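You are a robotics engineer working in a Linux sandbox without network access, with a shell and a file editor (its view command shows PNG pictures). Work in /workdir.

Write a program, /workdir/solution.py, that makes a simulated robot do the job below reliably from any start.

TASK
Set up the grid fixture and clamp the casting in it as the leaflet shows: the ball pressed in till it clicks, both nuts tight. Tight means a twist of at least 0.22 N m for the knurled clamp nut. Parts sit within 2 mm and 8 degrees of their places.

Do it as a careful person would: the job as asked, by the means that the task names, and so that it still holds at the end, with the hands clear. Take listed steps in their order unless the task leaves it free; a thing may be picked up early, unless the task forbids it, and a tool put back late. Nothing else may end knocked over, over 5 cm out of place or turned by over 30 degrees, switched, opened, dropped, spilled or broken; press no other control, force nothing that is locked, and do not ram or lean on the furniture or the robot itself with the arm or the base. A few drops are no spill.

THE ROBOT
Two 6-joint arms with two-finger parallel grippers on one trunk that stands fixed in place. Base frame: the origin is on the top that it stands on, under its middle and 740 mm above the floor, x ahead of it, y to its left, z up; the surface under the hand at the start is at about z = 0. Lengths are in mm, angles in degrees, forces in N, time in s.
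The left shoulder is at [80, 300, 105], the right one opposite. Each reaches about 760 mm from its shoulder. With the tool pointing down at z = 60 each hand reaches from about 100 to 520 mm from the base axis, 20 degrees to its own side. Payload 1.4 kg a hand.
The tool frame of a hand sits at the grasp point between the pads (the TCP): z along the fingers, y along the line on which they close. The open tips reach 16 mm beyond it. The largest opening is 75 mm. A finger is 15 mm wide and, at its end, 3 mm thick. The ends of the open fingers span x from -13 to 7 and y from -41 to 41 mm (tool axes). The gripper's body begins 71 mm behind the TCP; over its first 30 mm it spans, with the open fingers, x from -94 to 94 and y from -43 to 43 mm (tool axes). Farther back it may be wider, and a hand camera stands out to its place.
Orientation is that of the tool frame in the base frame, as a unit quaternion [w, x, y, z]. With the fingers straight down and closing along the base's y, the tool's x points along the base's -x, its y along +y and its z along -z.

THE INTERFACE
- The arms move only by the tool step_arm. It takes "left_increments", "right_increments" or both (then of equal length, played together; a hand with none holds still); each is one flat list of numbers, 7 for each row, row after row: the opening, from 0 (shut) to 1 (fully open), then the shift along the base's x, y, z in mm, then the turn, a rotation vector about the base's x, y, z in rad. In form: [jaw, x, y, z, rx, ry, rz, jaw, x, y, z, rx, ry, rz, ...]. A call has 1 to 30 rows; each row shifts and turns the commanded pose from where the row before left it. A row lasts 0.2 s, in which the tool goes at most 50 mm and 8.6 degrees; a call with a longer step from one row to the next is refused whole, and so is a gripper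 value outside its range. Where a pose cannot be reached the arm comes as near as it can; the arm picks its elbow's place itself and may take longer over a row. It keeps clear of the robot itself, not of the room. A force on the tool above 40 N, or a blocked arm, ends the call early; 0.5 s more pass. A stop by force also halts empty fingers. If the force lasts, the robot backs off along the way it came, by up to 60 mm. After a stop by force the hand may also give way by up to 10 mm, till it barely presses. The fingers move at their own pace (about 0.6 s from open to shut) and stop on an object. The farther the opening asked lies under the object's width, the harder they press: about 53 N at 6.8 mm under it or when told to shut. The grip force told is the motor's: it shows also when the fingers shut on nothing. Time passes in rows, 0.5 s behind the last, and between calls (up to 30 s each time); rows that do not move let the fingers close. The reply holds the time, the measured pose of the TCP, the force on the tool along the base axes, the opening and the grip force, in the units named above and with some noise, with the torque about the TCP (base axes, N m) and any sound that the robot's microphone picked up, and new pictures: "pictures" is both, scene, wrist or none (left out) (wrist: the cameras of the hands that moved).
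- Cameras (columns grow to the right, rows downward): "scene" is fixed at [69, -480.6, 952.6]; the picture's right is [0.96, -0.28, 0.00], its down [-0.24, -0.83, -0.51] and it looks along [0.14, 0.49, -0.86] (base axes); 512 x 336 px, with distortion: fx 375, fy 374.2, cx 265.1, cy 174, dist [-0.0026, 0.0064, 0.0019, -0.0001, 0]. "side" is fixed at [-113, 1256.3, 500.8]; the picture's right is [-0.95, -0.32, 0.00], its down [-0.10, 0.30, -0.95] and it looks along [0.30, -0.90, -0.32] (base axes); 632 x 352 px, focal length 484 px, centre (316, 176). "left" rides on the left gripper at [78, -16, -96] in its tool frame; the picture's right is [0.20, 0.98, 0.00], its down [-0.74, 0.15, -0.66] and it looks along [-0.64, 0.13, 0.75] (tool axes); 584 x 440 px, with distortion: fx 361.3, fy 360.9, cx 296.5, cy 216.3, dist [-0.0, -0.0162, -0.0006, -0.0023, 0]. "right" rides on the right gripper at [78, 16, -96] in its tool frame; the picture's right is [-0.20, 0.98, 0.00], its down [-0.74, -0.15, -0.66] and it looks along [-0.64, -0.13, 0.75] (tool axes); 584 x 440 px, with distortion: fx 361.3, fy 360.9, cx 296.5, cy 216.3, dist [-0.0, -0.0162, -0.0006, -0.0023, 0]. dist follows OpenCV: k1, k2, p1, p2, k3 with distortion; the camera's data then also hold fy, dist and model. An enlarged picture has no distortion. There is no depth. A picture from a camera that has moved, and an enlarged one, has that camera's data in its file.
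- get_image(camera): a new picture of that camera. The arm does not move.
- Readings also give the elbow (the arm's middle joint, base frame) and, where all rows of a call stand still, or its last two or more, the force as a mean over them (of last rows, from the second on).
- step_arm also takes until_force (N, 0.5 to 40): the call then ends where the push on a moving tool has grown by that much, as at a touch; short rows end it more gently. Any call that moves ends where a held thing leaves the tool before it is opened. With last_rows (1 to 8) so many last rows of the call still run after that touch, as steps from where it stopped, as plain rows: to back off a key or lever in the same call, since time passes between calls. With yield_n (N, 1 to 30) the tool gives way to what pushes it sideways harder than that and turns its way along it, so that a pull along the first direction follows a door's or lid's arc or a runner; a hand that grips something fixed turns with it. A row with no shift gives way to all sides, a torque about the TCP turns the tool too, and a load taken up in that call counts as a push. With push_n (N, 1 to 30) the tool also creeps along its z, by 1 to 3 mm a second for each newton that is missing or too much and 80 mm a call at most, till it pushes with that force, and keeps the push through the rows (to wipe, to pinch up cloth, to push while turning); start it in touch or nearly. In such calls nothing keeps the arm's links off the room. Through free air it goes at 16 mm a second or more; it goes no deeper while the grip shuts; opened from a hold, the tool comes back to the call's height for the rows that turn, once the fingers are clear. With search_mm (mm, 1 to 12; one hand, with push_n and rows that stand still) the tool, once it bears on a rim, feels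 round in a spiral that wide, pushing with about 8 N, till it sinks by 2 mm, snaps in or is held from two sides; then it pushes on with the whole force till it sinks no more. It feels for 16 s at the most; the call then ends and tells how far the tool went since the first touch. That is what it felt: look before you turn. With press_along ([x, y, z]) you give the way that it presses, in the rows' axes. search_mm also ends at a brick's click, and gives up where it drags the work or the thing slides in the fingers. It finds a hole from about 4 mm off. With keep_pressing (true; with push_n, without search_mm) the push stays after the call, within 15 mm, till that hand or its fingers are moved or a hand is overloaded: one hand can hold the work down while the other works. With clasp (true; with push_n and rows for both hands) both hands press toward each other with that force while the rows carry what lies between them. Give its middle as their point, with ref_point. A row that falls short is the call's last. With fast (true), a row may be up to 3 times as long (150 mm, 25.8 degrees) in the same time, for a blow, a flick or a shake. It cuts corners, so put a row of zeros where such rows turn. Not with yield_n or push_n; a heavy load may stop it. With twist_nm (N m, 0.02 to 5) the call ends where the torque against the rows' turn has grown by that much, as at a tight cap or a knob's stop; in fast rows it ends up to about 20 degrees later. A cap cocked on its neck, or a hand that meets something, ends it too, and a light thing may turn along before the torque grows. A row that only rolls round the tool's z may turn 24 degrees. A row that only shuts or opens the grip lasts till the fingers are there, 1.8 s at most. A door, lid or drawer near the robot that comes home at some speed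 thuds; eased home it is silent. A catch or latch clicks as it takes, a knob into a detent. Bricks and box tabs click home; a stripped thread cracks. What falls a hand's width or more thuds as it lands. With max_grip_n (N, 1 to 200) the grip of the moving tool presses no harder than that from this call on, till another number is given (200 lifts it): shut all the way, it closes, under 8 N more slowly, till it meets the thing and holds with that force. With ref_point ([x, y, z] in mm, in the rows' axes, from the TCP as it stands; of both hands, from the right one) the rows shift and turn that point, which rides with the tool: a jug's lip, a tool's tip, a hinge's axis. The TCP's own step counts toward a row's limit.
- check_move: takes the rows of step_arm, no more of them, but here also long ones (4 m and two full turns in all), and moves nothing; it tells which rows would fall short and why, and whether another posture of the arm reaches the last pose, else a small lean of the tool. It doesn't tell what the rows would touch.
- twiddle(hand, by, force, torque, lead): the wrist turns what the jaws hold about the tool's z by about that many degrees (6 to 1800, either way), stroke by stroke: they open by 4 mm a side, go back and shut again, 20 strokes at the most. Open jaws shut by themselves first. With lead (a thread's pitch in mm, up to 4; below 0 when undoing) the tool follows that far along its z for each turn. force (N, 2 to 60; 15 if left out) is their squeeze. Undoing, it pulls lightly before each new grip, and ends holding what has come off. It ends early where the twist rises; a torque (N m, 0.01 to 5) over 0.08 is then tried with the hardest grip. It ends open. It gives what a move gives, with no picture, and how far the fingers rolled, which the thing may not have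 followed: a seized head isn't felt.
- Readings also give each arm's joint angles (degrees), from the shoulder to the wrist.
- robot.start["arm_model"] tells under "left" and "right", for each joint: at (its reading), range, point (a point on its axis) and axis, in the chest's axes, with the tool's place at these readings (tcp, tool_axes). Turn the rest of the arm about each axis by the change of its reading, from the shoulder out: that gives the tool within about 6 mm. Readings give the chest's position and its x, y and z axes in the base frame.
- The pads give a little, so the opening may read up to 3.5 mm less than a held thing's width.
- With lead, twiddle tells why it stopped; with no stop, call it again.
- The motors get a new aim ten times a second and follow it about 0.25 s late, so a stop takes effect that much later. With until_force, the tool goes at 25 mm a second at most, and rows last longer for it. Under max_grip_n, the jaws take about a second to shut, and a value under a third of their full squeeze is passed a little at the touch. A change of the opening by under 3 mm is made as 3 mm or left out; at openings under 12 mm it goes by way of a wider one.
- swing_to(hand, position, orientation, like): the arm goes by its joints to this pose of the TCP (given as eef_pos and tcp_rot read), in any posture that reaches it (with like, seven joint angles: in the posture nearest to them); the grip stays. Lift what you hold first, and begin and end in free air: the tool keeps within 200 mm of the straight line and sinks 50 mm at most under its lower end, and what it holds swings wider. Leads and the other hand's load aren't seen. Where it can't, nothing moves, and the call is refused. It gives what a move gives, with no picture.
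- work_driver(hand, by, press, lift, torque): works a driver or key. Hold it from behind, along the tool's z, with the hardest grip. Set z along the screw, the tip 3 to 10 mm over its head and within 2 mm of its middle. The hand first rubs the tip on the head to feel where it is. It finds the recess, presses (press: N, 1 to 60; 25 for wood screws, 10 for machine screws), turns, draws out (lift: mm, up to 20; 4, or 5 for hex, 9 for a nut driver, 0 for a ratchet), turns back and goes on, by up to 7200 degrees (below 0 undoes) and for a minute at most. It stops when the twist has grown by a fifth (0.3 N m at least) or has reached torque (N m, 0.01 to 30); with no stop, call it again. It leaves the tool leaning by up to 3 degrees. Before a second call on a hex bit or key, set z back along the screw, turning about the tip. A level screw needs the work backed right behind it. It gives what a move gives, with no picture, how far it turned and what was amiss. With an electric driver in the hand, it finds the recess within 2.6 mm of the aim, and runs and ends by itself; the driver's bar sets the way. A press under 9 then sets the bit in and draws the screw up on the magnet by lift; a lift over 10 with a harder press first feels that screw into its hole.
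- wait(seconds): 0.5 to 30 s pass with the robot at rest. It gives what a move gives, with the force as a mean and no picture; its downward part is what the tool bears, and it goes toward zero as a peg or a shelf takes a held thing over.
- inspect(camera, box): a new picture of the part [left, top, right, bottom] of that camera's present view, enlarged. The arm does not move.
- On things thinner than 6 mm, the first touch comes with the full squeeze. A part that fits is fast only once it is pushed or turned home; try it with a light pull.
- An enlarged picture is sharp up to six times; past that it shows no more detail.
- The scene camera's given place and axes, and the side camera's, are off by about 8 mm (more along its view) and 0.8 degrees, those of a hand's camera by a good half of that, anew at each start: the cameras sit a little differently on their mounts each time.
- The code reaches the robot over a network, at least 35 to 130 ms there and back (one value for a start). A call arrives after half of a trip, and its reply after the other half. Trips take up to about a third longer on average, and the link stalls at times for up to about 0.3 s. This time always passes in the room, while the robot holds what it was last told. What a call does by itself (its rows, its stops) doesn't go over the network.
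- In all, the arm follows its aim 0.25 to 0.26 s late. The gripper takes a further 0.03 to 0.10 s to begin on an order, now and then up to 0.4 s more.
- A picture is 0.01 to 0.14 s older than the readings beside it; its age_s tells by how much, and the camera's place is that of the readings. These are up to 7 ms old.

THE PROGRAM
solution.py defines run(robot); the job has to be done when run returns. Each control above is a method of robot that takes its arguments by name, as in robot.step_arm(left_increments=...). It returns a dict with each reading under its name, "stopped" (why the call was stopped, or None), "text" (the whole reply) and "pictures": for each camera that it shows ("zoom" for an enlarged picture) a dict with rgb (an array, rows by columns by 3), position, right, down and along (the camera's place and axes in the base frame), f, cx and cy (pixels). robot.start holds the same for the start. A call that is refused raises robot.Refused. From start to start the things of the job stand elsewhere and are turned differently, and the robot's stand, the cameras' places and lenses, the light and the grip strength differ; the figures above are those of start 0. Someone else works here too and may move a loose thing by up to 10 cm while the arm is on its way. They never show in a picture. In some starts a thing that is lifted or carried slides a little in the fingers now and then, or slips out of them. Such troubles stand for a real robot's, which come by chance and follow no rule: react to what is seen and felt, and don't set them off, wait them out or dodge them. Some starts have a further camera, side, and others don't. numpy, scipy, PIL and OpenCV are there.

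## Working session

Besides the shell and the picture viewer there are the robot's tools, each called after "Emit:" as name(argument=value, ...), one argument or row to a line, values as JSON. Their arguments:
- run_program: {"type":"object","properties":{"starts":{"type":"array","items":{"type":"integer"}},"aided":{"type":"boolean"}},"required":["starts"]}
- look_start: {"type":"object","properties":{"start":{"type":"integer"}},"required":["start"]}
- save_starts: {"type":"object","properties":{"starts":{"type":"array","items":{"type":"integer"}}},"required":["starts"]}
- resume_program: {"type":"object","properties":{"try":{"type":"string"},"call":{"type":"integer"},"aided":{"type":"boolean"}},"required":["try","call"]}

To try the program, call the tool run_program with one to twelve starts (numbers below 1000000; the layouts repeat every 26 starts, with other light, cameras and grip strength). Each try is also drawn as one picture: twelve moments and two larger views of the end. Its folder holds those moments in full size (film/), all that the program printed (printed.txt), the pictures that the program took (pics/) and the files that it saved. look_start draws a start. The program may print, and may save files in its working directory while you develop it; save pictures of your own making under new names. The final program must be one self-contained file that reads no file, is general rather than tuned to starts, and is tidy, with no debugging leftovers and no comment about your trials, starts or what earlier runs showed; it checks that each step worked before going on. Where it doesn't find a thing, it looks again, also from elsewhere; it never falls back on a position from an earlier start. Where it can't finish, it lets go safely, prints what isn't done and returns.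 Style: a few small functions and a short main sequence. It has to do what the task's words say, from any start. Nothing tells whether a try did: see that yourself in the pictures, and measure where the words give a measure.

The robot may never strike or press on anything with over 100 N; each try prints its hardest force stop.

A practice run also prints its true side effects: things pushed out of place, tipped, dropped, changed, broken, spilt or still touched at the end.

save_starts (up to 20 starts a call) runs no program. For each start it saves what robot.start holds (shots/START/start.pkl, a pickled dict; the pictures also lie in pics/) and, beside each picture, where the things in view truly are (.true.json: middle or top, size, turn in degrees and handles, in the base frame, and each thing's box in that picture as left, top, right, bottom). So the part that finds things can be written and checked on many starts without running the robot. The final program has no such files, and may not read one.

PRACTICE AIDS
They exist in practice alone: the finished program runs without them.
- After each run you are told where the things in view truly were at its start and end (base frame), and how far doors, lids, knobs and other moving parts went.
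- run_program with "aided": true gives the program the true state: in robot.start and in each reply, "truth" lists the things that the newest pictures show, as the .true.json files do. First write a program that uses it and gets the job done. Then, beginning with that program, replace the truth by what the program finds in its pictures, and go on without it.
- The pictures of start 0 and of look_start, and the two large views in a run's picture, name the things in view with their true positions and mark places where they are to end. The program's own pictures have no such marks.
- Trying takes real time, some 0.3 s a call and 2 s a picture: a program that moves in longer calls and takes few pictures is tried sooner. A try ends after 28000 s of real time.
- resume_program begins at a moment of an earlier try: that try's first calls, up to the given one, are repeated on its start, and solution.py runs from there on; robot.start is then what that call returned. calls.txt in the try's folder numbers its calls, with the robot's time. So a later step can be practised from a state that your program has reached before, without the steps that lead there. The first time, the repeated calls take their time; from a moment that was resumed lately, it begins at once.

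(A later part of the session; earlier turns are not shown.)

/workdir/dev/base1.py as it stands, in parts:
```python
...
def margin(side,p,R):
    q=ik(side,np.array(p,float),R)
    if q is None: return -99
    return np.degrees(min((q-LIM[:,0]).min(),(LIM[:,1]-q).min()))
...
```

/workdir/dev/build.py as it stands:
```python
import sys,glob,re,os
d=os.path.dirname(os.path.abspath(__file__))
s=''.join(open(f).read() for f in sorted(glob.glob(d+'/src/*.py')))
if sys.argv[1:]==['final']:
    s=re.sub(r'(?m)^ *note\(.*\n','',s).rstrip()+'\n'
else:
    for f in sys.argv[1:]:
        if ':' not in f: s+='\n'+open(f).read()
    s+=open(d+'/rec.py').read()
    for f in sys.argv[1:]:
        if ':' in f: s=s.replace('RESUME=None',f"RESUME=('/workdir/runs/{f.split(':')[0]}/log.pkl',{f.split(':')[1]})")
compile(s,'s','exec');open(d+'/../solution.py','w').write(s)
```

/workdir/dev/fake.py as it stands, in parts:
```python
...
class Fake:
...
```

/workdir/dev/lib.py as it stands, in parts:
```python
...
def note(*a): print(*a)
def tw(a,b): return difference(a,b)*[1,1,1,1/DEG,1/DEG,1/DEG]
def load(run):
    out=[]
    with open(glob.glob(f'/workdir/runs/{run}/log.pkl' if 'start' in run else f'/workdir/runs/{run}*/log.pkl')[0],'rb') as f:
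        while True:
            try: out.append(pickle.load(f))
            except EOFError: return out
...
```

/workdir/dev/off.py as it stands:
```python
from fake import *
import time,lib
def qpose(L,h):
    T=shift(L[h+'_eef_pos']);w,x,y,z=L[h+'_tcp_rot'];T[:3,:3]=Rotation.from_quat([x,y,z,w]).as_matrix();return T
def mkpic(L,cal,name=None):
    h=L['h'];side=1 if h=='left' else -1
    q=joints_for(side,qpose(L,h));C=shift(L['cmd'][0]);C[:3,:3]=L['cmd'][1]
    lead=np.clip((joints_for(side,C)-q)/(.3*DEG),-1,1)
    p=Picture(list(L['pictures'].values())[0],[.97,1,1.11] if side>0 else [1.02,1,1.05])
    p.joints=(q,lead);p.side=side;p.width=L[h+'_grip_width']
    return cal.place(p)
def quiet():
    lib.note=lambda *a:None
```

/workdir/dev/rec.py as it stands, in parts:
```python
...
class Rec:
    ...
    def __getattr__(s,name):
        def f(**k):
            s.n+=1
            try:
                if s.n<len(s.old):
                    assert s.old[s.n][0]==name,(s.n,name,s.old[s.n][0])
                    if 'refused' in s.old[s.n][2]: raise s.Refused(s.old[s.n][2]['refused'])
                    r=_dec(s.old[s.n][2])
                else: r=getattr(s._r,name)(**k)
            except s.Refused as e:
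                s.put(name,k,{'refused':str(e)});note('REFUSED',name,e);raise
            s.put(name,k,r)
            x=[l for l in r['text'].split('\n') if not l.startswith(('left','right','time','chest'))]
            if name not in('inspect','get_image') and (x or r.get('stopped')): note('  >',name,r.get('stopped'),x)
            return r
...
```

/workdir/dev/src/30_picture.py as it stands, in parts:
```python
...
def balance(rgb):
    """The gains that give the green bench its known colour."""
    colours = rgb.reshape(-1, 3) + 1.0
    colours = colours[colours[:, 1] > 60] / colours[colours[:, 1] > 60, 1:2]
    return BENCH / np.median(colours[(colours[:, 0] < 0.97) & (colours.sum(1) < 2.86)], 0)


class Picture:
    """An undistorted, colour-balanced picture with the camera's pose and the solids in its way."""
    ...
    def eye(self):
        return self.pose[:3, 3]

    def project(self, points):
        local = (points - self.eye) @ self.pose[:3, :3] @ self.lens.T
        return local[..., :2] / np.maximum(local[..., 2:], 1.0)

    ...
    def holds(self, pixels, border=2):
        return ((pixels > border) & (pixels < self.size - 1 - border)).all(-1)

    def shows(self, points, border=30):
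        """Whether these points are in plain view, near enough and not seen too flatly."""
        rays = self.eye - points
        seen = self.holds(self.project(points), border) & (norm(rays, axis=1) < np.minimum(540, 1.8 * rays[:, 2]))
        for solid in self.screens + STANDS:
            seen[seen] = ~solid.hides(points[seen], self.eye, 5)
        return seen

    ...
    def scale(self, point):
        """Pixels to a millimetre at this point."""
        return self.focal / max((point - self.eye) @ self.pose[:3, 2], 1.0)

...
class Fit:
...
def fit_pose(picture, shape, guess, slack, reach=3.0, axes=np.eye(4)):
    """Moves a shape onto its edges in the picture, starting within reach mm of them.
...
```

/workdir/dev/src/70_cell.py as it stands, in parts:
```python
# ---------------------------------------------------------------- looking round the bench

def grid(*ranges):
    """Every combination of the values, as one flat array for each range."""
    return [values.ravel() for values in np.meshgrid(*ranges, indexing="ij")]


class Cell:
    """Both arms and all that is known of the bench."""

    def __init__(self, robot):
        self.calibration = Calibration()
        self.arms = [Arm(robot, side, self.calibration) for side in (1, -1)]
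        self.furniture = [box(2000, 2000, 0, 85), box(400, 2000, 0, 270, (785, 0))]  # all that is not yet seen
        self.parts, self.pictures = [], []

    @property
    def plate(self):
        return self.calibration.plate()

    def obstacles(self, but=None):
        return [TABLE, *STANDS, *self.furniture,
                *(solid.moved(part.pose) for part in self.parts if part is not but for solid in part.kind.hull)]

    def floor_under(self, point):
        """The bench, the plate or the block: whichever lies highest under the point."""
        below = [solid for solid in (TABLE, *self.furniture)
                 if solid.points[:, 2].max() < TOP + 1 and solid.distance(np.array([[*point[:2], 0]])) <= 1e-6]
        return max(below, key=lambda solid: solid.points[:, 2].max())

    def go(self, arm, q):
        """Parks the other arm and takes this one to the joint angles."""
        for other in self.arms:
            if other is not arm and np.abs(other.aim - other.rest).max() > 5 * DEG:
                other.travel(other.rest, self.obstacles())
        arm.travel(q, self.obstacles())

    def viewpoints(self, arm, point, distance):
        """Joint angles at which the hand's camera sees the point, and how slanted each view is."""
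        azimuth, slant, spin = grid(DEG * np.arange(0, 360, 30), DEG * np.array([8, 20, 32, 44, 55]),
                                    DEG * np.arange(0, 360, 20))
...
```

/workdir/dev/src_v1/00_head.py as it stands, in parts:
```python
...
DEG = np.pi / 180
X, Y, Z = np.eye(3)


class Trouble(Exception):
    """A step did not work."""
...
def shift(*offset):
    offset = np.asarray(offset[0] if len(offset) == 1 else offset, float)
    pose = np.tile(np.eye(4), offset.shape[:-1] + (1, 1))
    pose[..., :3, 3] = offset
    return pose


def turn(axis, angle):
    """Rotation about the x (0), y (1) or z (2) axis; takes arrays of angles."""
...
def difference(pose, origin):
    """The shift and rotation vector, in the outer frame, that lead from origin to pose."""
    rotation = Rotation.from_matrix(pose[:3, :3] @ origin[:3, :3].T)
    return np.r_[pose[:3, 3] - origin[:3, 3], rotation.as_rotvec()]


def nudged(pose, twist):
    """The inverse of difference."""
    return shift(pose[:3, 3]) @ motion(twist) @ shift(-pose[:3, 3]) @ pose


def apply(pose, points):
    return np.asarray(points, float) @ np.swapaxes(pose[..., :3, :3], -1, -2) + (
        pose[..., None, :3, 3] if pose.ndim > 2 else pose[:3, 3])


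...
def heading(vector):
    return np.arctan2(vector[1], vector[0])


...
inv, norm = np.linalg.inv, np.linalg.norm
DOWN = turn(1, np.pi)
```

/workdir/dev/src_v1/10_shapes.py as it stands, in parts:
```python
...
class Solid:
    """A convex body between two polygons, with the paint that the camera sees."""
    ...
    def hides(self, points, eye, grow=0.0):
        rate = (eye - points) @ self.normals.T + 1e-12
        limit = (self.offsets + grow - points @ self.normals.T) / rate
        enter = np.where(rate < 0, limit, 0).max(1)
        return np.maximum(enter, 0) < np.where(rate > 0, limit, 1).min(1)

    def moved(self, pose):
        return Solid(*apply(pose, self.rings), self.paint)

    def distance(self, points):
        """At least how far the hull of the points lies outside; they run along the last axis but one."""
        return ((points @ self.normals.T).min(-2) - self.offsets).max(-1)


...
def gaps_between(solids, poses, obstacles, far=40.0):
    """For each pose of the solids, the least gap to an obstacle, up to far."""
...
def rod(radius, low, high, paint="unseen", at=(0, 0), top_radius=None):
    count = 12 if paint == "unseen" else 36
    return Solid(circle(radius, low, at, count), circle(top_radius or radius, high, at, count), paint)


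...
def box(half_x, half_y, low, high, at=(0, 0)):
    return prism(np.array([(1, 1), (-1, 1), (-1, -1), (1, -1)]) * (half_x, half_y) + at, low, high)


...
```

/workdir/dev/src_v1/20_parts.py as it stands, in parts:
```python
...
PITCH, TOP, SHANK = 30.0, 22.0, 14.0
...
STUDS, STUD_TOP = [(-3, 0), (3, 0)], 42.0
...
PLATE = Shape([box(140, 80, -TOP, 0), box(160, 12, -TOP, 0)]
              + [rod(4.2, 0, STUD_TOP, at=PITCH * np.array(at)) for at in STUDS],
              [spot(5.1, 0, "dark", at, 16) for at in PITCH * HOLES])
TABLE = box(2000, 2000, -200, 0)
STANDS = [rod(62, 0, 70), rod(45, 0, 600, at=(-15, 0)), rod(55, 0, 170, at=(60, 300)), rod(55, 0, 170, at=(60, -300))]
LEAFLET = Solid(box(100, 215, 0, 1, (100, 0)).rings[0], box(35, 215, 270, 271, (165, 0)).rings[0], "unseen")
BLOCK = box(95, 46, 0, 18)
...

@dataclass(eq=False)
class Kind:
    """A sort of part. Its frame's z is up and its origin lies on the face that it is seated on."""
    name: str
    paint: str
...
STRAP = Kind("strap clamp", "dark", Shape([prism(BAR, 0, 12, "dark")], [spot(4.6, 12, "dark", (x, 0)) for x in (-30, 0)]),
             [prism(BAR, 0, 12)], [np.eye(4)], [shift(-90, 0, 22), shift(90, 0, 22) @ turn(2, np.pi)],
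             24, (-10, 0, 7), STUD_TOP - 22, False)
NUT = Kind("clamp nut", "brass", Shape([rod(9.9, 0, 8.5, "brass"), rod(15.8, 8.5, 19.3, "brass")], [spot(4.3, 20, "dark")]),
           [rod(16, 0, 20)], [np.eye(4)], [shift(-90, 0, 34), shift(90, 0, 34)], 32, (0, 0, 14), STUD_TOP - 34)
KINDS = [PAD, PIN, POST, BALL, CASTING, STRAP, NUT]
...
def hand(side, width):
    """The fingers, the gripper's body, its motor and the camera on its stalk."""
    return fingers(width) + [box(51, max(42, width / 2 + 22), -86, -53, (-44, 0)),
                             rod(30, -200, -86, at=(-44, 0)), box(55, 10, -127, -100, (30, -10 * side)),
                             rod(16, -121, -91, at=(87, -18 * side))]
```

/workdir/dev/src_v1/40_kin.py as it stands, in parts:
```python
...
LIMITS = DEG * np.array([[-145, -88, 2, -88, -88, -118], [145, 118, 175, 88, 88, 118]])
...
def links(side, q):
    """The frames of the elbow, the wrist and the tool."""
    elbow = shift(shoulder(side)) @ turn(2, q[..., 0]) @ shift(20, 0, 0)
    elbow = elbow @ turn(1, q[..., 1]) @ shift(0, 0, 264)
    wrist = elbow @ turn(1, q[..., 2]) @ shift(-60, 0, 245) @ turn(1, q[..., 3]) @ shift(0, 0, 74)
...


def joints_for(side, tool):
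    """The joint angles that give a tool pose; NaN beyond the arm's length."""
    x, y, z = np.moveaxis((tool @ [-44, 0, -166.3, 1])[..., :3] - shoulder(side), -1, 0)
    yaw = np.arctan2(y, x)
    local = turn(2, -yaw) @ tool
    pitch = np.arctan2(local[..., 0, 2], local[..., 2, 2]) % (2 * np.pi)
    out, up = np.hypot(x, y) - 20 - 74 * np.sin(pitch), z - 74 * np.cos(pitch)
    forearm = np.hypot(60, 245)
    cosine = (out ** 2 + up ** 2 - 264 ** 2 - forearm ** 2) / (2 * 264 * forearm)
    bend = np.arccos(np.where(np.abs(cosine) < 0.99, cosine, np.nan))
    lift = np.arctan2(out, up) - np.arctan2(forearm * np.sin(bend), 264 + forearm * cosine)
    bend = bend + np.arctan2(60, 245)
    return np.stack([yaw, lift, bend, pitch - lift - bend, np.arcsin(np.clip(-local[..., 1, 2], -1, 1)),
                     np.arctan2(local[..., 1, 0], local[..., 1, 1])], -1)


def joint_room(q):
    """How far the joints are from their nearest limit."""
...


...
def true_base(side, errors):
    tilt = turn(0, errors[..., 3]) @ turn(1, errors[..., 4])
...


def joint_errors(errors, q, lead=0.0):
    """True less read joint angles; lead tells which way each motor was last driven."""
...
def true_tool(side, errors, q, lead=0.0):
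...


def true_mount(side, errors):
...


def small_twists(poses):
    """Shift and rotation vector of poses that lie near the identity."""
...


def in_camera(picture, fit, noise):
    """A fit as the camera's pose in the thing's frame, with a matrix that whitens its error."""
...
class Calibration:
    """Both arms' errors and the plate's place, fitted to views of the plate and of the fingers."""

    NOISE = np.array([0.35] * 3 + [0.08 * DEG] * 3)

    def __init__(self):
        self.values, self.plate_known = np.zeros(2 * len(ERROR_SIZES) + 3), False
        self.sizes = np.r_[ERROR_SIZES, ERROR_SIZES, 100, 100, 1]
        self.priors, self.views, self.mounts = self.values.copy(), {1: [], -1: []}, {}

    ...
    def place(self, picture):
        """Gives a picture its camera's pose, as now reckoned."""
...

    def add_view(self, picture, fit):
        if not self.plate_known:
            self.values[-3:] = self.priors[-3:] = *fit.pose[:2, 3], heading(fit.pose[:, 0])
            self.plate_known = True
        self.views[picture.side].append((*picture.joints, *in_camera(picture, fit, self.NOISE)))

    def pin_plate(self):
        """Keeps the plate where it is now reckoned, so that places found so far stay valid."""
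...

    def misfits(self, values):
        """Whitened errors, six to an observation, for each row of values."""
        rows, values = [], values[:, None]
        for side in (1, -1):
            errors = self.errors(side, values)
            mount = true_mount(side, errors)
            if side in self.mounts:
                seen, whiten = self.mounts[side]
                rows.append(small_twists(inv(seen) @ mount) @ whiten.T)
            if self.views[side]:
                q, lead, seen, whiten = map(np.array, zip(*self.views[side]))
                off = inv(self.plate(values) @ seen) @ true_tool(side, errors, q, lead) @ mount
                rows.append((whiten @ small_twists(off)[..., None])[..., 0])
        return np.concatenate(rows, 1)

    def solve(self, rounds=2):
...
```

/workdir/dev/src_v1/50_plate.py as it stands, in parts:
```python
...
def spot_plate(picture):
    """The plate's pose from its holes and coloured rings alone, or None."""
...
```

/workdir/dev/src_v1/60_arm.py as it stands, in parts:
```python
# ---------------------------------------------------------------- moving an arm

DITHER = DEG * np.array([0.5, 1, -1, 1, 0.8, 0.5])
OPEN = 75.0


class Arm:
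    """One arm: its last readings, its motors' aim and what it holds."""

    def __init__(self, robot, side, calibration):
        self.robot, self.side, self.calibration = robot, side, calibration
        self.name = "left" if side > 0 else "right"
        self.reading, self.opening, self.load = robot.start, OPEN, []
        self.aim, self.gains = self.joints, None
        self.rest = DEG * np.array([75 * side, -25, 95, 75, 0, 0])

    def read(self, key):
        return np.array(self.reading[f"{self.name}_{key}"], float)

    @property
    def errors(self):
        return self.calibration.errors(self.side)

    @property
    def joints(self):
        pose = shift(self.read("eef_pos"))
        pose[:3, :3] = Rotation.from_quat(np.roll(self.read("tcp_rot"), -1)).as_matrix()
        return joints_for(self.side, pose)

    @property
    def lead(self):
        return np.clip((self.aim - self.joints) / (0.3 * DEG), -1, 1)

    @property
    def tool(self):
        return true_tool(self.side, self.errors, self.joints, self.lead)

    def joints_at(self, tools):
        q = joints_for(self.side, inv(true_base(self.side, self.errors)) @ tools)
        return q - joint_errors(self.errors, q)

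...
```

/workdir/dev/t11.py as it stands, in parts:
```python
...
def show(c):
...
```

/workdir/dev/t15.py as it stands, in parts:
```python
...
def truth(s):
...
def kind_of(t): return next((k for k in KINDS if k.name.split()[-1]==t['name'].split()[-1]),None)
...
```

```bash
cd /workdir/dev; cat > t21.py <<'EOF'
from t15 import *
r=load('016_start1')[72][2];print({k:v for k,v in r.items() if k not in('pictures',) and not k.startswith(('left','right','chest'))})
def plate_of(s):
    b=[t for t in truth(s) if 'block' in t['name']][0]
    if s==5: return shift(350,-35,22)@turn(2,-90*DEG)
    return shift(*b['centre'][:2],22)@turn(2,b['yaw']*DEG)@shift(295,20,0)
A=[]
for s in range(20):
    P=plate_of(s);T=truth(s)
    a=np.array([apply(inv(P),t['centre'])[:2] for t in T if kind_of(t)]);A.append(a)
    lf=[(apply(inv(P),t['centre'])[:2],t['yaw']-heading(P[:,0])/DEG) for t in T if 'leaf' in t['name']]
    print(s,P[:2,3],a.min(0),a.max(0),lf)
EOF
python3 t21.py
```

```text
{'stopped': None, 'text': "time_s: 159.8\nleft_eef_pos: [163.8, -195.7, 163.4]\nleft_tcp_rot: [0.267, 0.915, 0.285, -0.102]\nleft_wrist_force: [0.2, -1.7, 0.9]\nleft_wrist_torque: [0.13, 0.07, 0.05]\nleft_grip_width: 74.9\nleft_grip_force: 0.0\nleft_joint angles: [80.2, 27.9, 0.0, 66.4, 53.3, 82.7, -63.1]\nleft_elbow: [84.1, 159.1, 338.0]\nleft hand out of reach, approached as far as the arm can: row 22 (row 22: the arm would meet the other arm; short by 7.0 mm and 6.0 degrees)\nright_eef_pos: [115.3, -515.1, 266.1]\nright_tcp_rot: [0.244, 0.576, 0.758, -0.184]\nright_wrist_force: [-0.6, 1.1, 0.6]\nright_wrist_torque: [-0.03, -0.05, 0.04]\nright_grip_width: 74.9\nright_grip_force: 0.0\nright_joint angles: [-76.3, -24.7, 0.0, 94.2, 74.9, 88.8, -1.4]\nright_elbow: [39.0, -212.0, 345.0]\nleft joints allow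 a turn about the tool's z of: [50.0, -190.0]\nchest position: [0.1, -0.2, 105.0]\nchest axes: [[1.0, 0.0, 0.0], [0.0, 1.0, 0.0], [0.0, 0.0, 1.0]]", 'time_s': 159.8}
0 [350.  65.] [-384. -196.] [404. 164.] [(array([-86., 312.]), np.float64(1.0))]
1 [350. -35.] [-462. -204.] [426. 121.] [(array([-115.,  254.]), np.float64(-1.0))]
2 [ 350. -135.] [-461. -205.] [335. 177.] [(array([-72., 313.]), np.float64(-1.0))]
3 [350. -35.] [-342. -234.] [367. 167.] [(array([ 15., 319.]), np.float64(4.0))]
4 [ 350. -235.] [-267. -232.] [458. 159.] [(array([ -7., 326.]), np.float64(0.0))]
5 [350. -35.] [-458. -251.] [386. 157.] [(array([  2., 306.]), np.float64(-3.0))]
6 [ 350. -135.] [-373. -244.] [430. 112.] [(array([-17., 272.]), np.float64(5.0))]
7 [350. -35.] [-504. -209.] [357. 145.] [(array([ 28., 276.]), np.float64(2.0))]
8 [ 413.74 -130.45] [-401.07 -240.62] [325.84 195.67] [(array([110.88, 285.47]), np.float64(-4.0))]
9 [350.  65.] [-223. -257.] [398. 184.] [(array([ 67., 319.]), np.float64(-3.0))]
10 [350. -35.] [-447. -206.] [365. 149.] [(array([ 27., 317.]), np.float64(-2.0))]
11 [350. -85.] [-316. -234.] [415. 153.] [(array([-45., 306.]), np.float64(8.0))]
12 [ 350. -135.] [-382. -238.] [439. 118.] [(array([-56., 286.]), np.float64(-12.0))]
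13 [350. 165.] [-418. -198.] [350. 217.] []
14 [ 413.74 -130.45] [-430.06 -301.43] [429.78 122.13] [(array([-10.04, 279.11]), np.float64(-3.0))]
15 [350.  15.] [-434. -285.] [313. 177.] [(array([ -1., 324.]), np.float64(2.0))]
16 [ 413.74 -130.45] [-318.33 -225.06] [407.16 156.07] [(array([ 80.47, 289.01]), np.float64(-2.0))]
17 [ 350. -235.] [-387. -212.] [430. 193.] [(array([113., 321.]), np.float64(-1.0))]
18 [ 350. -135.] [-495. -214.] [363. 180.] [(array([ -9., 320.]), np.float64(3.0))]
19 [ 350. -235.] [-317. -254.] [445. 123.] [(array([-36., 322.]), np.float64(3.0))]
```

```bash
cd /workdir/dev; python3 - <<'EOF'
s=open('src/20_parts.py').read()
a=s.index('TABLE = box');b=s.index('\n\n@dataclass(eq=False)\nclass Kind')
s=s[:a]+'''TABLE, BLOCK = box(2000, 2000, -200, 0), box(95, 46, 0, 18)
STANDS = [rod(62, 0, 70), rod(45, 0, 600, at=(-15, 0)),
          rod(55, 0, 170, at=(60, 300)), rod(55, 0, 170, at=(60, -300))]
UPPER_ARM, FOREARM = box(38, 40, -264, 30), box(60, 40, -30, 275, (-30, 0))
WRIST = box(65, 32, -215, -135, (-32, 0))


def tent(half_width):
    """A standing card such as the leaflet; its foot lies along x and it leans towards y."""
    return Solid(box(half_width, 100, 0, 1, (0, 100)).rings[0],
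                 box(half_width, 35, 270, 271, (0, 165)).rings[0], "unseen")
'''+s[b:]
s=s.replace('rod(55, 0, 170, at=(60, -300))]\nUPPER','rod(55, 0, 170, at=(60, -300))]\nUPPER')
s=s.replace("[shift(-90, 0, 22), shift(90, 0, 22) @ turn(2, np.pi)]","[shift(-90, 0, 21), shift(90, 0, 21) @ turn(2, np.pi)]").replace("STUD_TOP - 22, False","STUD_TOP - 21, False")
s=s.replace("[shift(-90, 0, 34), shift(90, 0, 34)], 32, (0, 0, 14), STUD_TOP - 34","[shift(-90, 0, 40), shift(90, 0, 40)], 32, (0, 0, 14), STUD_TOP - 40")
open('src/20_parts.py','w').write(s)

s=open('src/40_kin.py').read()
s=s.replace("self.priors, self.views, self.mounts = self.values.copy(), {1: [], -1: []}, {}","self.priors, self.views = self.values.copy(), {1: [], -1: []}")
s=s.replace('''            errors = self.errors(side, values)
            mount = true_mount(side, errors)
            if side in self.mounts:
                seen, whiten = self.mounts[side]
                rows.append(small_twists(inv(seen) @ mount) @ whiten.T)
            if self.views[side]:
                q, lead, seen, whiten = map(np.array, zip(*self.views[side]))
                off = inv(self.plate(values) @ seen) @ true_tool(side, errors, q, lead) @ mount
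''','''            if self.views[side]:
                errors = self.errors(side, values)
                q, lead, seen, whiten = map(np.array, zip(*self.views[side]))
                off = inv(self.plate(values) @ seen) @ true_tool(side, errors, q, lead) @ true_mount(side, errors)
''').replace("fitted to views of the plate and of the fingers","fitted to views of the plate")
open('src/40_kin.py','w').write(s)

open('src/60_arm.py','w').write('''# ---------------------------------------------------------------- moving an arm

DITHER = DEG * np.array([0.5, 1, -1, 1, 0.8, 0.5])  # about the joints' dead bands
OPEN = 75.0


def raised(tool, heights):
    return shift(np.multiply.outer(heights, Z)) @ tool


class Arm:
    """One arm: its last readings, its motors' aim and the part that it holds."""

    def __init__(self, robot, side, calibration):
        self.robot, self.side, self.calibration = robot, side, calibration
        self.name = "left" if side > 0 else "right"
        self.reading, self.opening = robot.start, OPEN
        self.part, self.held = None, None  # held is the part's pose in the tool frame
        self.aim, self.rest = self.joints, DEG * np.array([65 * side, -15, 88, 76, 0, 0])
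        self.gains = balance(robot.start["pictures"][self.name]["rgb"])

    def read(self, key):
        return np.array(self.reading[f"{self.name}_{key}"], float)

    @property
    def errors(self):
        return self.calibration.errors(self.side)

    @property
    def joints(self):
        pose = shift(self.read("eef_pos"))
        pose[:3, :3] = Rotation.from_quat(np.roll(self.read("tcp_rot"), -1)).as_matrix()
        return joints_for(self.side, pose, 1.0)

    @property
    def lead(self):
        return np.clip((self.aim - self.joints) / (0.3 * DEG), -1, 1)

    @property
    def tool(self):
        return true_tool(self.side, self.errors, self.joints, self.lead)

    @property
    def load(self):
        return [solid.moved(self.held) for solid in self.part.kind.hull] if self.part else []

    def joints_at(self, tools):
        q = joints_for(self.side, inv(true_base(self.side, self.errors)) @ tools)
        return q - joint_errors(self.errors, q)

    def parked(self):
        """The room that the arm takes at rest, with a margin."""
        elbow, _, tool = links(self.side, self.rest)
        return [box(65, 65, -264, 55).moved(elbow), box(125, 75, -215, 35, (0, 0)).moved(tool),
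                box(85, 65, -55, 300, (-30, 0)).moved(elbow @ turn(1, self.rest[2]))]

    def gaps(self, q, obstacles, opening=None, load=None):
        """How far the arm, its hand and its load stay from the obstacles at each row of joint angles."""
        tools, elbows = true_tool(self.side, self.errors, q), links(self.side, q)[0]
        solids = hand(self.side, opening or self.opening) + (self.load if load is None else load)
        return np.min([gaps_between(solids, tools, obstacles),
                       gaps_between(solids, inv(elbows) @ tools, [UPPER_ARM]),
                       gaps_between([WRIST], tools @ shift(-44, 0, 0) @ turn(2, -q[:, 5]), obstacles),
                       gaps_between([FOREARM], elbows @ turn(1, q[:, 2]), obstacles)], 0)

    def call(self, control, **arguments):
        self.reading = {**self.reading, **getattr(self.robot, control)(**arguments)}

    def rows(self, stations, step=35.0):
        """Rows of joint angles from the present aim through the stations."""
        rows = [self.aim]
        for q in stations:
            poses = links(self.side, np.linspace(rows[-1], q, 9))[2]
            rates = 8 * np.array([difference(*pair) for pair in zip(poses[1:], poses)])
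            count = max(norm(rates[:, :3], axis=1).max() / step, norm(rates[:, 3:], axis=1).max() / (7.5 * DEG))
            rows.extend(np.linspace(rows[-1], q, int(count) + 2)[1:])
        return np.array(rows[1:])

    def play(self, rows):
        """Steps through rows of joint angles."""
        if not np.isfinite(rows).all():
            raise Trouble(f"the {self.name} arm can't reach that far")
        for first in range(0, len(rows), 30):
            poses = links(self.side, np.vstack([self.aim, rows[first:first + 30]]))[2]
            steps = [[self.opening / OPEN, *difference(*pair)] for pair in zip(poses[1:], poses)]
            self.call("step_arm", pictures="none", **{f"{self.name}_increments": np.ravel(steps).tolist()})
            if self.reading["stopped"] or "out of reach" in self.reading["text"]:
                self.aim = self.joints
                raise Trouble(f"the {self.name} arm: {self.reading['stopped'] or 'a pose was out of reach'}")
            self.aim = rows[first:first + 30][-1]

    def set_jaws(self, opening):
        self.opening = opening
        self.play(np.array([self.aim] * 4))

    def travel(self, goal, obstacles):
        """Goes to these joint angles, with the arm raised or bent aside as the obstacles need."""
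        needed = min(25, self.gaps(np.array([self.aim, goal]), obstacles).min() - 1)
        lifts = np.outer([0, 6, 12, 20, 30], [0, -1, 0, 0, 0, 0])
        sizes = np.outer(np.linspace(8, 30, 80), [0.5, 1, 1, 1, 0.5, 0])
        gap, route = -np.inf, None
        for detour in DEG * np.vstack([lifts, CHANCE.normal(size=(80, 6)) * sizes]):
            ends = np.clip([self.aim + detour, goal + detour], *(LIMITS + [[4 * DEG], [-4 * DEG]]))
            stations = [*ends, goal] if detour.any() else [goal]
            gap, route = max((gap, route), (self.gaps(self.rows(stations, 15), obstacles).min(), stations),
                             key=lambda choice: choice[0])
            if gap >= needed:
                break
        if gap < min(needed, 8):
            raise Trouble(f"the {self.name} hand has no free way")
        self.play(self.rows(route + [goal]))

    def glide(self, tools, shake=1.0, tail=8):
        """Follows the poses with a tremor that overcomes the joints' friction and dies away at the end."""
        goals = self.joints_at(np.array(tools))
        shakes = np.r_[[shake] * len(goals), np.linspace(shake, 0.35, tail), 0]
        shakes *= (-1) ** np.arange(len(shakes))
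        rows = np.vstack([goals, [goals[-1]] * (tail + 1)]) + shakes[:, None] * DITHER
        self.play(np.vstack([self.rows([goals[0]], 10)[:-1], rows]) if np.isfinite(rows).all() else rows)

    def settle(self, tool, tolerance=np.inf):
        """Comes to rest at a near pose in free air, and takes the rest as the new aim."""
        for _ in range(3):
            self.glide([tool], 1.4, 19)
            self.aim = self.joints
            if norm(self.tool[:3, 3] - tool[:3, 3]) < tolerance:
                break

    def look(self, point=None, span=None):
        """A picture from the hand's camera; with a point, one enlarged to about span mm round it."""
        if point is None:
            self.call("get_image", camera=self.name)
            return self.picture(self.reading["pictures"][self.name])
        whole = self.picture(self.robot.start["pictures"][self.name])
        half = whole.size / 2 * np.clip(span * whole.scale(point) / whole.size[1], 1 / 6, 1)
        middle = np.clip(whole.project(point), half, whole.size - half)
        self.call("inspect", camera=self.name, box=np.r_[middle - half, middle + half].round().astype(int).tolist())
        return self.picture(self.reading["pictures"]["zoom"])

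    def picture(self, data):
        picture = Picture(data, self.gains)
        picture.side, picture.joints, picture.width = self.side, (self.joints, self.lead), self.read("grip_width")
        return self.calibration.place(picture)


''')
s=open('src/40_kin.py').read()
s=s.replace("def joints_for(side, tool):","def joints_for(side, tool, stretch=0.99):").replace("np.abs(cosine) < 0.99, cosine, np.nan))","np.abs(cosine) < stretch, cosine, np.nan))")
s=s.replace("joints_for(side, tool, stretch=0.99)","joints_for(side, tool, stretch=0.99)")
open('src/40_kin.py','w').write(s)
s=open('src/00_head.py').read()
s=s.replace("X, Y, Z = np.eye(3)\n","X, Y, Z = np.eye(3)\nCHANCE = np.random.default_rng(0)\n")
open('src/00_head.py','w').write(s)

open('src/70_cell.py','w').write('''# ---------------------------------------------------------------- looking round the bench

def grid(*ranges):
    """Every combination of the values, as one flat array for each range."""
    return [values.ravel() for values in np.meshgrid(*ranges, indexing="ij")]


class Cell:
    """Both arms and all that is known of the bench."""

    def __init__(self, robot):
        self.calibration = Calibration()
        self.arms = [Arm(robot, side, self.calibration) for side in (1, -1)]
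        self.floors, self.parts = [TABLE], []
        # Until they are seen, the things on the bench and behind it are given ample room.
        self.clutter = box(2000, 2000, 0, 85)
        self.furniture = [box(400, 2000, 0, 300, (785, 0)).moved(turn(2, angle) @ shift(120 * abs(angle), 0, 0))
                          for angle in (-0.8, 0, 0.8)] + [self.clutter]

    @property
    def plate(self):
        return self.calibration.plate()

    def obstacles(self, arm=None, but=None):
        parts = [solid.moved(part.pose) for part in self.parts if part is not but for solid in part.kind.hull]
        others = [solid for other in self.arms if arm and other is not arm for solid in other.parked()]
        return self.floors + STANDS + self.furniture + parts + others

    def floor_under(self, point):
        """The bench, the plate or the block: whichever lies highest under the point."""
        below = [solid for solid in self.floors if solid.distance(np.array([[*point[:2], 0]])) < 1e-6]
        return max(below, key=lambda solid: solid.points[:, 2].max())

    def park(self, arm):
        if np.abs(arm.aim - arm.rest).max() > 5 * DEG:
            arm.travel(arm.rest, self.obstacles(arm))

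    def go(self, arm, q):
        """Parks the other arm and takes this one to the joint angles."""
        self.park(self.arms[arm is self.arms[0]])
        arm.travel(q, self.obstacles(arm))

    def viewpoints(self, arm, point, distance):
        """Joint angles at which the hand's camera sees the point, and how slanted each view is."""
        azimuth, slant, spin = grid(DEG * np.arange(0, 360, 30), DEG * np.array([8, 20, 32, 44, 55]),
                                    DEG * np.arange(0, 360, 20))
        cameras = shift(point) @ turn(2, azimuth) @ turn(1, slant) @ shift(0, 0, distance) @ DOWN @ turn(2, spin)
        q = arm.joints_at(cameras @ turn(0, -14 * DEG) @ inv(true_mount(arm.side, arm.errors)))
        keep = (joint_room(q) > 5 * DEG) & (np.abs(q[:, 4]) < 65 * DEG) & (np.abs(q[:, 0]) < 110 * DEG)
        for solid in STANDS:
            keep &= ~solid.hides(cameras[:, :3, 3], point + 15 * Z, 15)
        keep[keep] = arm.gaps(q[keep], self.obstacles(arm)) > 30
        return q[keep], slant[keep]

    def look_at(self, point, distances=(340, 420)):
        """A picture of this point by whichever hand sees it well, or None."""
        offers = [(abs(slant / DEG - 22) + 8 * norm(q - arm.aim) + 0.1 * distance + 6 * CHANCE.random(), arm, q)
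                  for arm in self.arms for distance in distances
                  for q, slant in zip(*self.viewpoints(arm, point, distance))]
        if not offers:
            return None
        return self.photograph(*min(offers, key=lambda offer: offer[0])[1:])

    def photograph(self, arm, q):
        """A picture from these joint angles. If it shows the plate, it adds to the calibration."""
        self.go(arm, q)
        arm.play(np.array([q]))
        picture = arm.look()
        guess = spot_plate(picture)
        if guess is not None:
            fit = fit_pose(picture, PLATE, guess, [5] * 3 + [2 * DEG] * 3, 1.5)
            note("plate", arm.name, round(fit.support, 2), fit.count, tw(fit.pose, self.plate))
            if fit.support > 0.6:
                self.calibration.add_view(picture, fit)
        PICTURES.append(picture)
        return self.calibration.place(picture)

    def find_plate(self):
        for x, y in itertools.product((350, 250, 450), (-100, 100, -300, 300)):
            self.look_at(np.array([x, y, 0.0]))
            if self.calibration.plate_known:
                wall = box(2000, 200, -TOP, 900, (0, 610))
                leaflet = tent(700).moved(shift(0, 110, -TOP))
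                self.furniture = [wall.moved(self.plate), leaflet.moved(self.plate), self.clutter]
                return
        raise Trouble("the plate is not to be seen")

    def calibrate(self, arm):
        """Views the plate from postures that differ as much as they can."""
        q = np.vstack([self.viewpoints(arm, self.plate[:3, 3], distance)[0] for distance in (240, 300, 360, 420)])
        novelty, pictures = 100 - norm(q - arm.aim, axis=1), []
        while len(q) and len(self.calibration.views[arm.side]) < 6 and len(pictures) < 10:
            chosen = q[novelty.argmax()]
            novelty = np.minimum(novelty, norm((q - chosen) * [2, 1, 1, 1, 1, 0.7], axis=1))
            pictures.append(self.photograph(arm, chosen))
        return pictures

    def sweep(self, pictures=()):
        """Yields pictures of every stretch of the bench that those given don't show."""
        x, y = grid(np.arange(-540, 541, 30.0), np.arange(-330, 241, 30.0))
        spots = apply(self.plate, np.c_[x, y, 0 * x - TOP])
        reach = np.hypot(spots[:, 0] - 60, np.abs(spots[:, 1]) - 300)
        spots = spots[(reach > 90) & (reach < 660) & (norm(spots, axis=1) > 90) & (spots[:, 0] > 0)]
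        for picture in pictures:
            spots = spots[~picture.shows(spots)]
        while len(spots):
            gaps = norm(spots - spots[0], axis=1)
            picture = self.look_at(spots[gaps < 200].mean(0))
            note("sweep", len(spots), spots[gaps < 200].mean(0), picture and picture.side)
            spots = spots[(gaps > 50) & ~(picture.shows(spots) if picture else gaps < 100)]
            if picture:
                yield picture


PICTURES = []
''')
s=open('src/40_kin.py').read()
s=s.replace('''*in_camera(picture, fit, self.NOISE)))
''','''*in_camera(picture, fit, self.NOISE)))
        self.solve()
''')
open('src/40_kin.py','w').write(s)
s=open('rec.py').read()
s=s.replace("if not l.startswith(('left','right','time','chest'))]","if not l.startswith(('left_','right_','time','chest','left joints','right joints'))]")
open('rec.py','w').write(s)
EOF
cat > exp/s2.py <<'EOF'
def run(robot):
    cell=Cell(robot)
    for arm in cell.arms:
        arm.play(arm.rows([np.r_[arm.aim[0],arm.rest[1:]],arm.rest]))
    cell.find_plate()
    pics=[p for arm in cell.arms[::-1] for p in cell.calibrate(arm)]
    cell.calibration.pin_plate()
    pics+=cell.sweep([cell.calibration.place(p) for p in pics])
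    note(cell.calibration.values[-3:],len(pics))
    return cell
EOF
cat > ideal.py <<'EOF'
"""A kinematics-only robot for checking plans offline."""
from t15 import *
import lib
def plate_of(s):
    b=[t for t in truth(s) if 'block' in t['name']][0]
    if s==5: return shift(350,-35,22)@turn(2,-90*DEG)
    return shift(*b['centre'][:2],22)@turn(2,b['yaw']*DEG)@shift(295,20,0)
class Ideal:
    class Refused(Exception): pass
    def __init__(s,n):
        s.start=Fake(n).start;s.r=dict(s.start);s.C={h:qpose(s.r,h) for h in('left','right')};s.t=0
    def step_arm(s,pictures=None,**k):
        for h in s.C:
            for row in np.reshape(k.get(h+'_increments',[]),(-1,7)):
                assert norm(row[1:4])<=50 and norm(row[4:])<=8.6*DEG,row
                s.C[h]=nudged(s.C[h],row[1:]);s.t+=.2;s.r[h+'_grip_width']=75*row[0]
            s.r[h+'_eef_pos']=s.C[h][:3,3];s.r[h+'_tcp_rot']=np.roll(Rotation.from_matrix(s.C[h][:3,:3]).as_quat(),1)
        s.t+=.6
        return {**s.r,'stopped':None,'text':''}
    def get_image(s,camera): return {**s.r,'stopped':None,'text':''}
if __name__=='__main__':
    exec(open('exp/s2.py').read(),lib.__dict__);quiet()
    for n in map(int,sys.argv[1:]):
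        P=plate_of(n)
        lib.spot_plate=lambda p:P if p.shows(apply(P,[[0,0,0.],[60,0,0],[-60,0,0]])).sum()>=2 else None
        lib.fit_pose=lambda *a:Fit(P,1,100,np.diag([1e2]*3+[1e6]*3))
        r=Ideal(n);PICTURES.clear();t=time.time();cell=lib.run(r)
        pts=np.array([t['centre'] for t in truth(n) if kind_of(t)],float)
        print(n,len(PICTURES),round(r.t),round(time.time()-t),[len(v) for v in cell.calibration.views.values()],np.sum([p.shows(pts,20) for p in PICTURES],0),flush=True)
EOF
python3 ideal.py 0 1 4 8 11 13 14 17
```

```text
0 27 212 2 [6, 6] [2 4 3 5 3 1 2 3 1 8 2 7 4]
1 24 178 2 [6, 7] [4 1 3 2 3 4 4 3 3 2 6 2 3]
4 28 180 2 [6, 6] [11  6  3  3  6  3  8  3  3  3  7  1  1]
8 23 153 1 [6, 6] [5 2 6 2 3 3 3 3 4 4 7 4 5]
11 27 201 2 [6, 6] [ 3  4 10  2  5  3  5  4  5  3  4  3  2]
13 27 197 2 [6, 6] [1 5 3 2 2 4 6 4 4 4 2 4 2]
14 21 148 1 [6, 6] [2 1 8 3 2 4 5 4 5 2 6 2 2]
17 26 168 2 [6, 6] [3 5 6 7 1 3 1 1 3 2 3 3 3]
```

```bash
cd /workdir/dev; python3 build.py exp/s2.py
```

```text
(no output)
```

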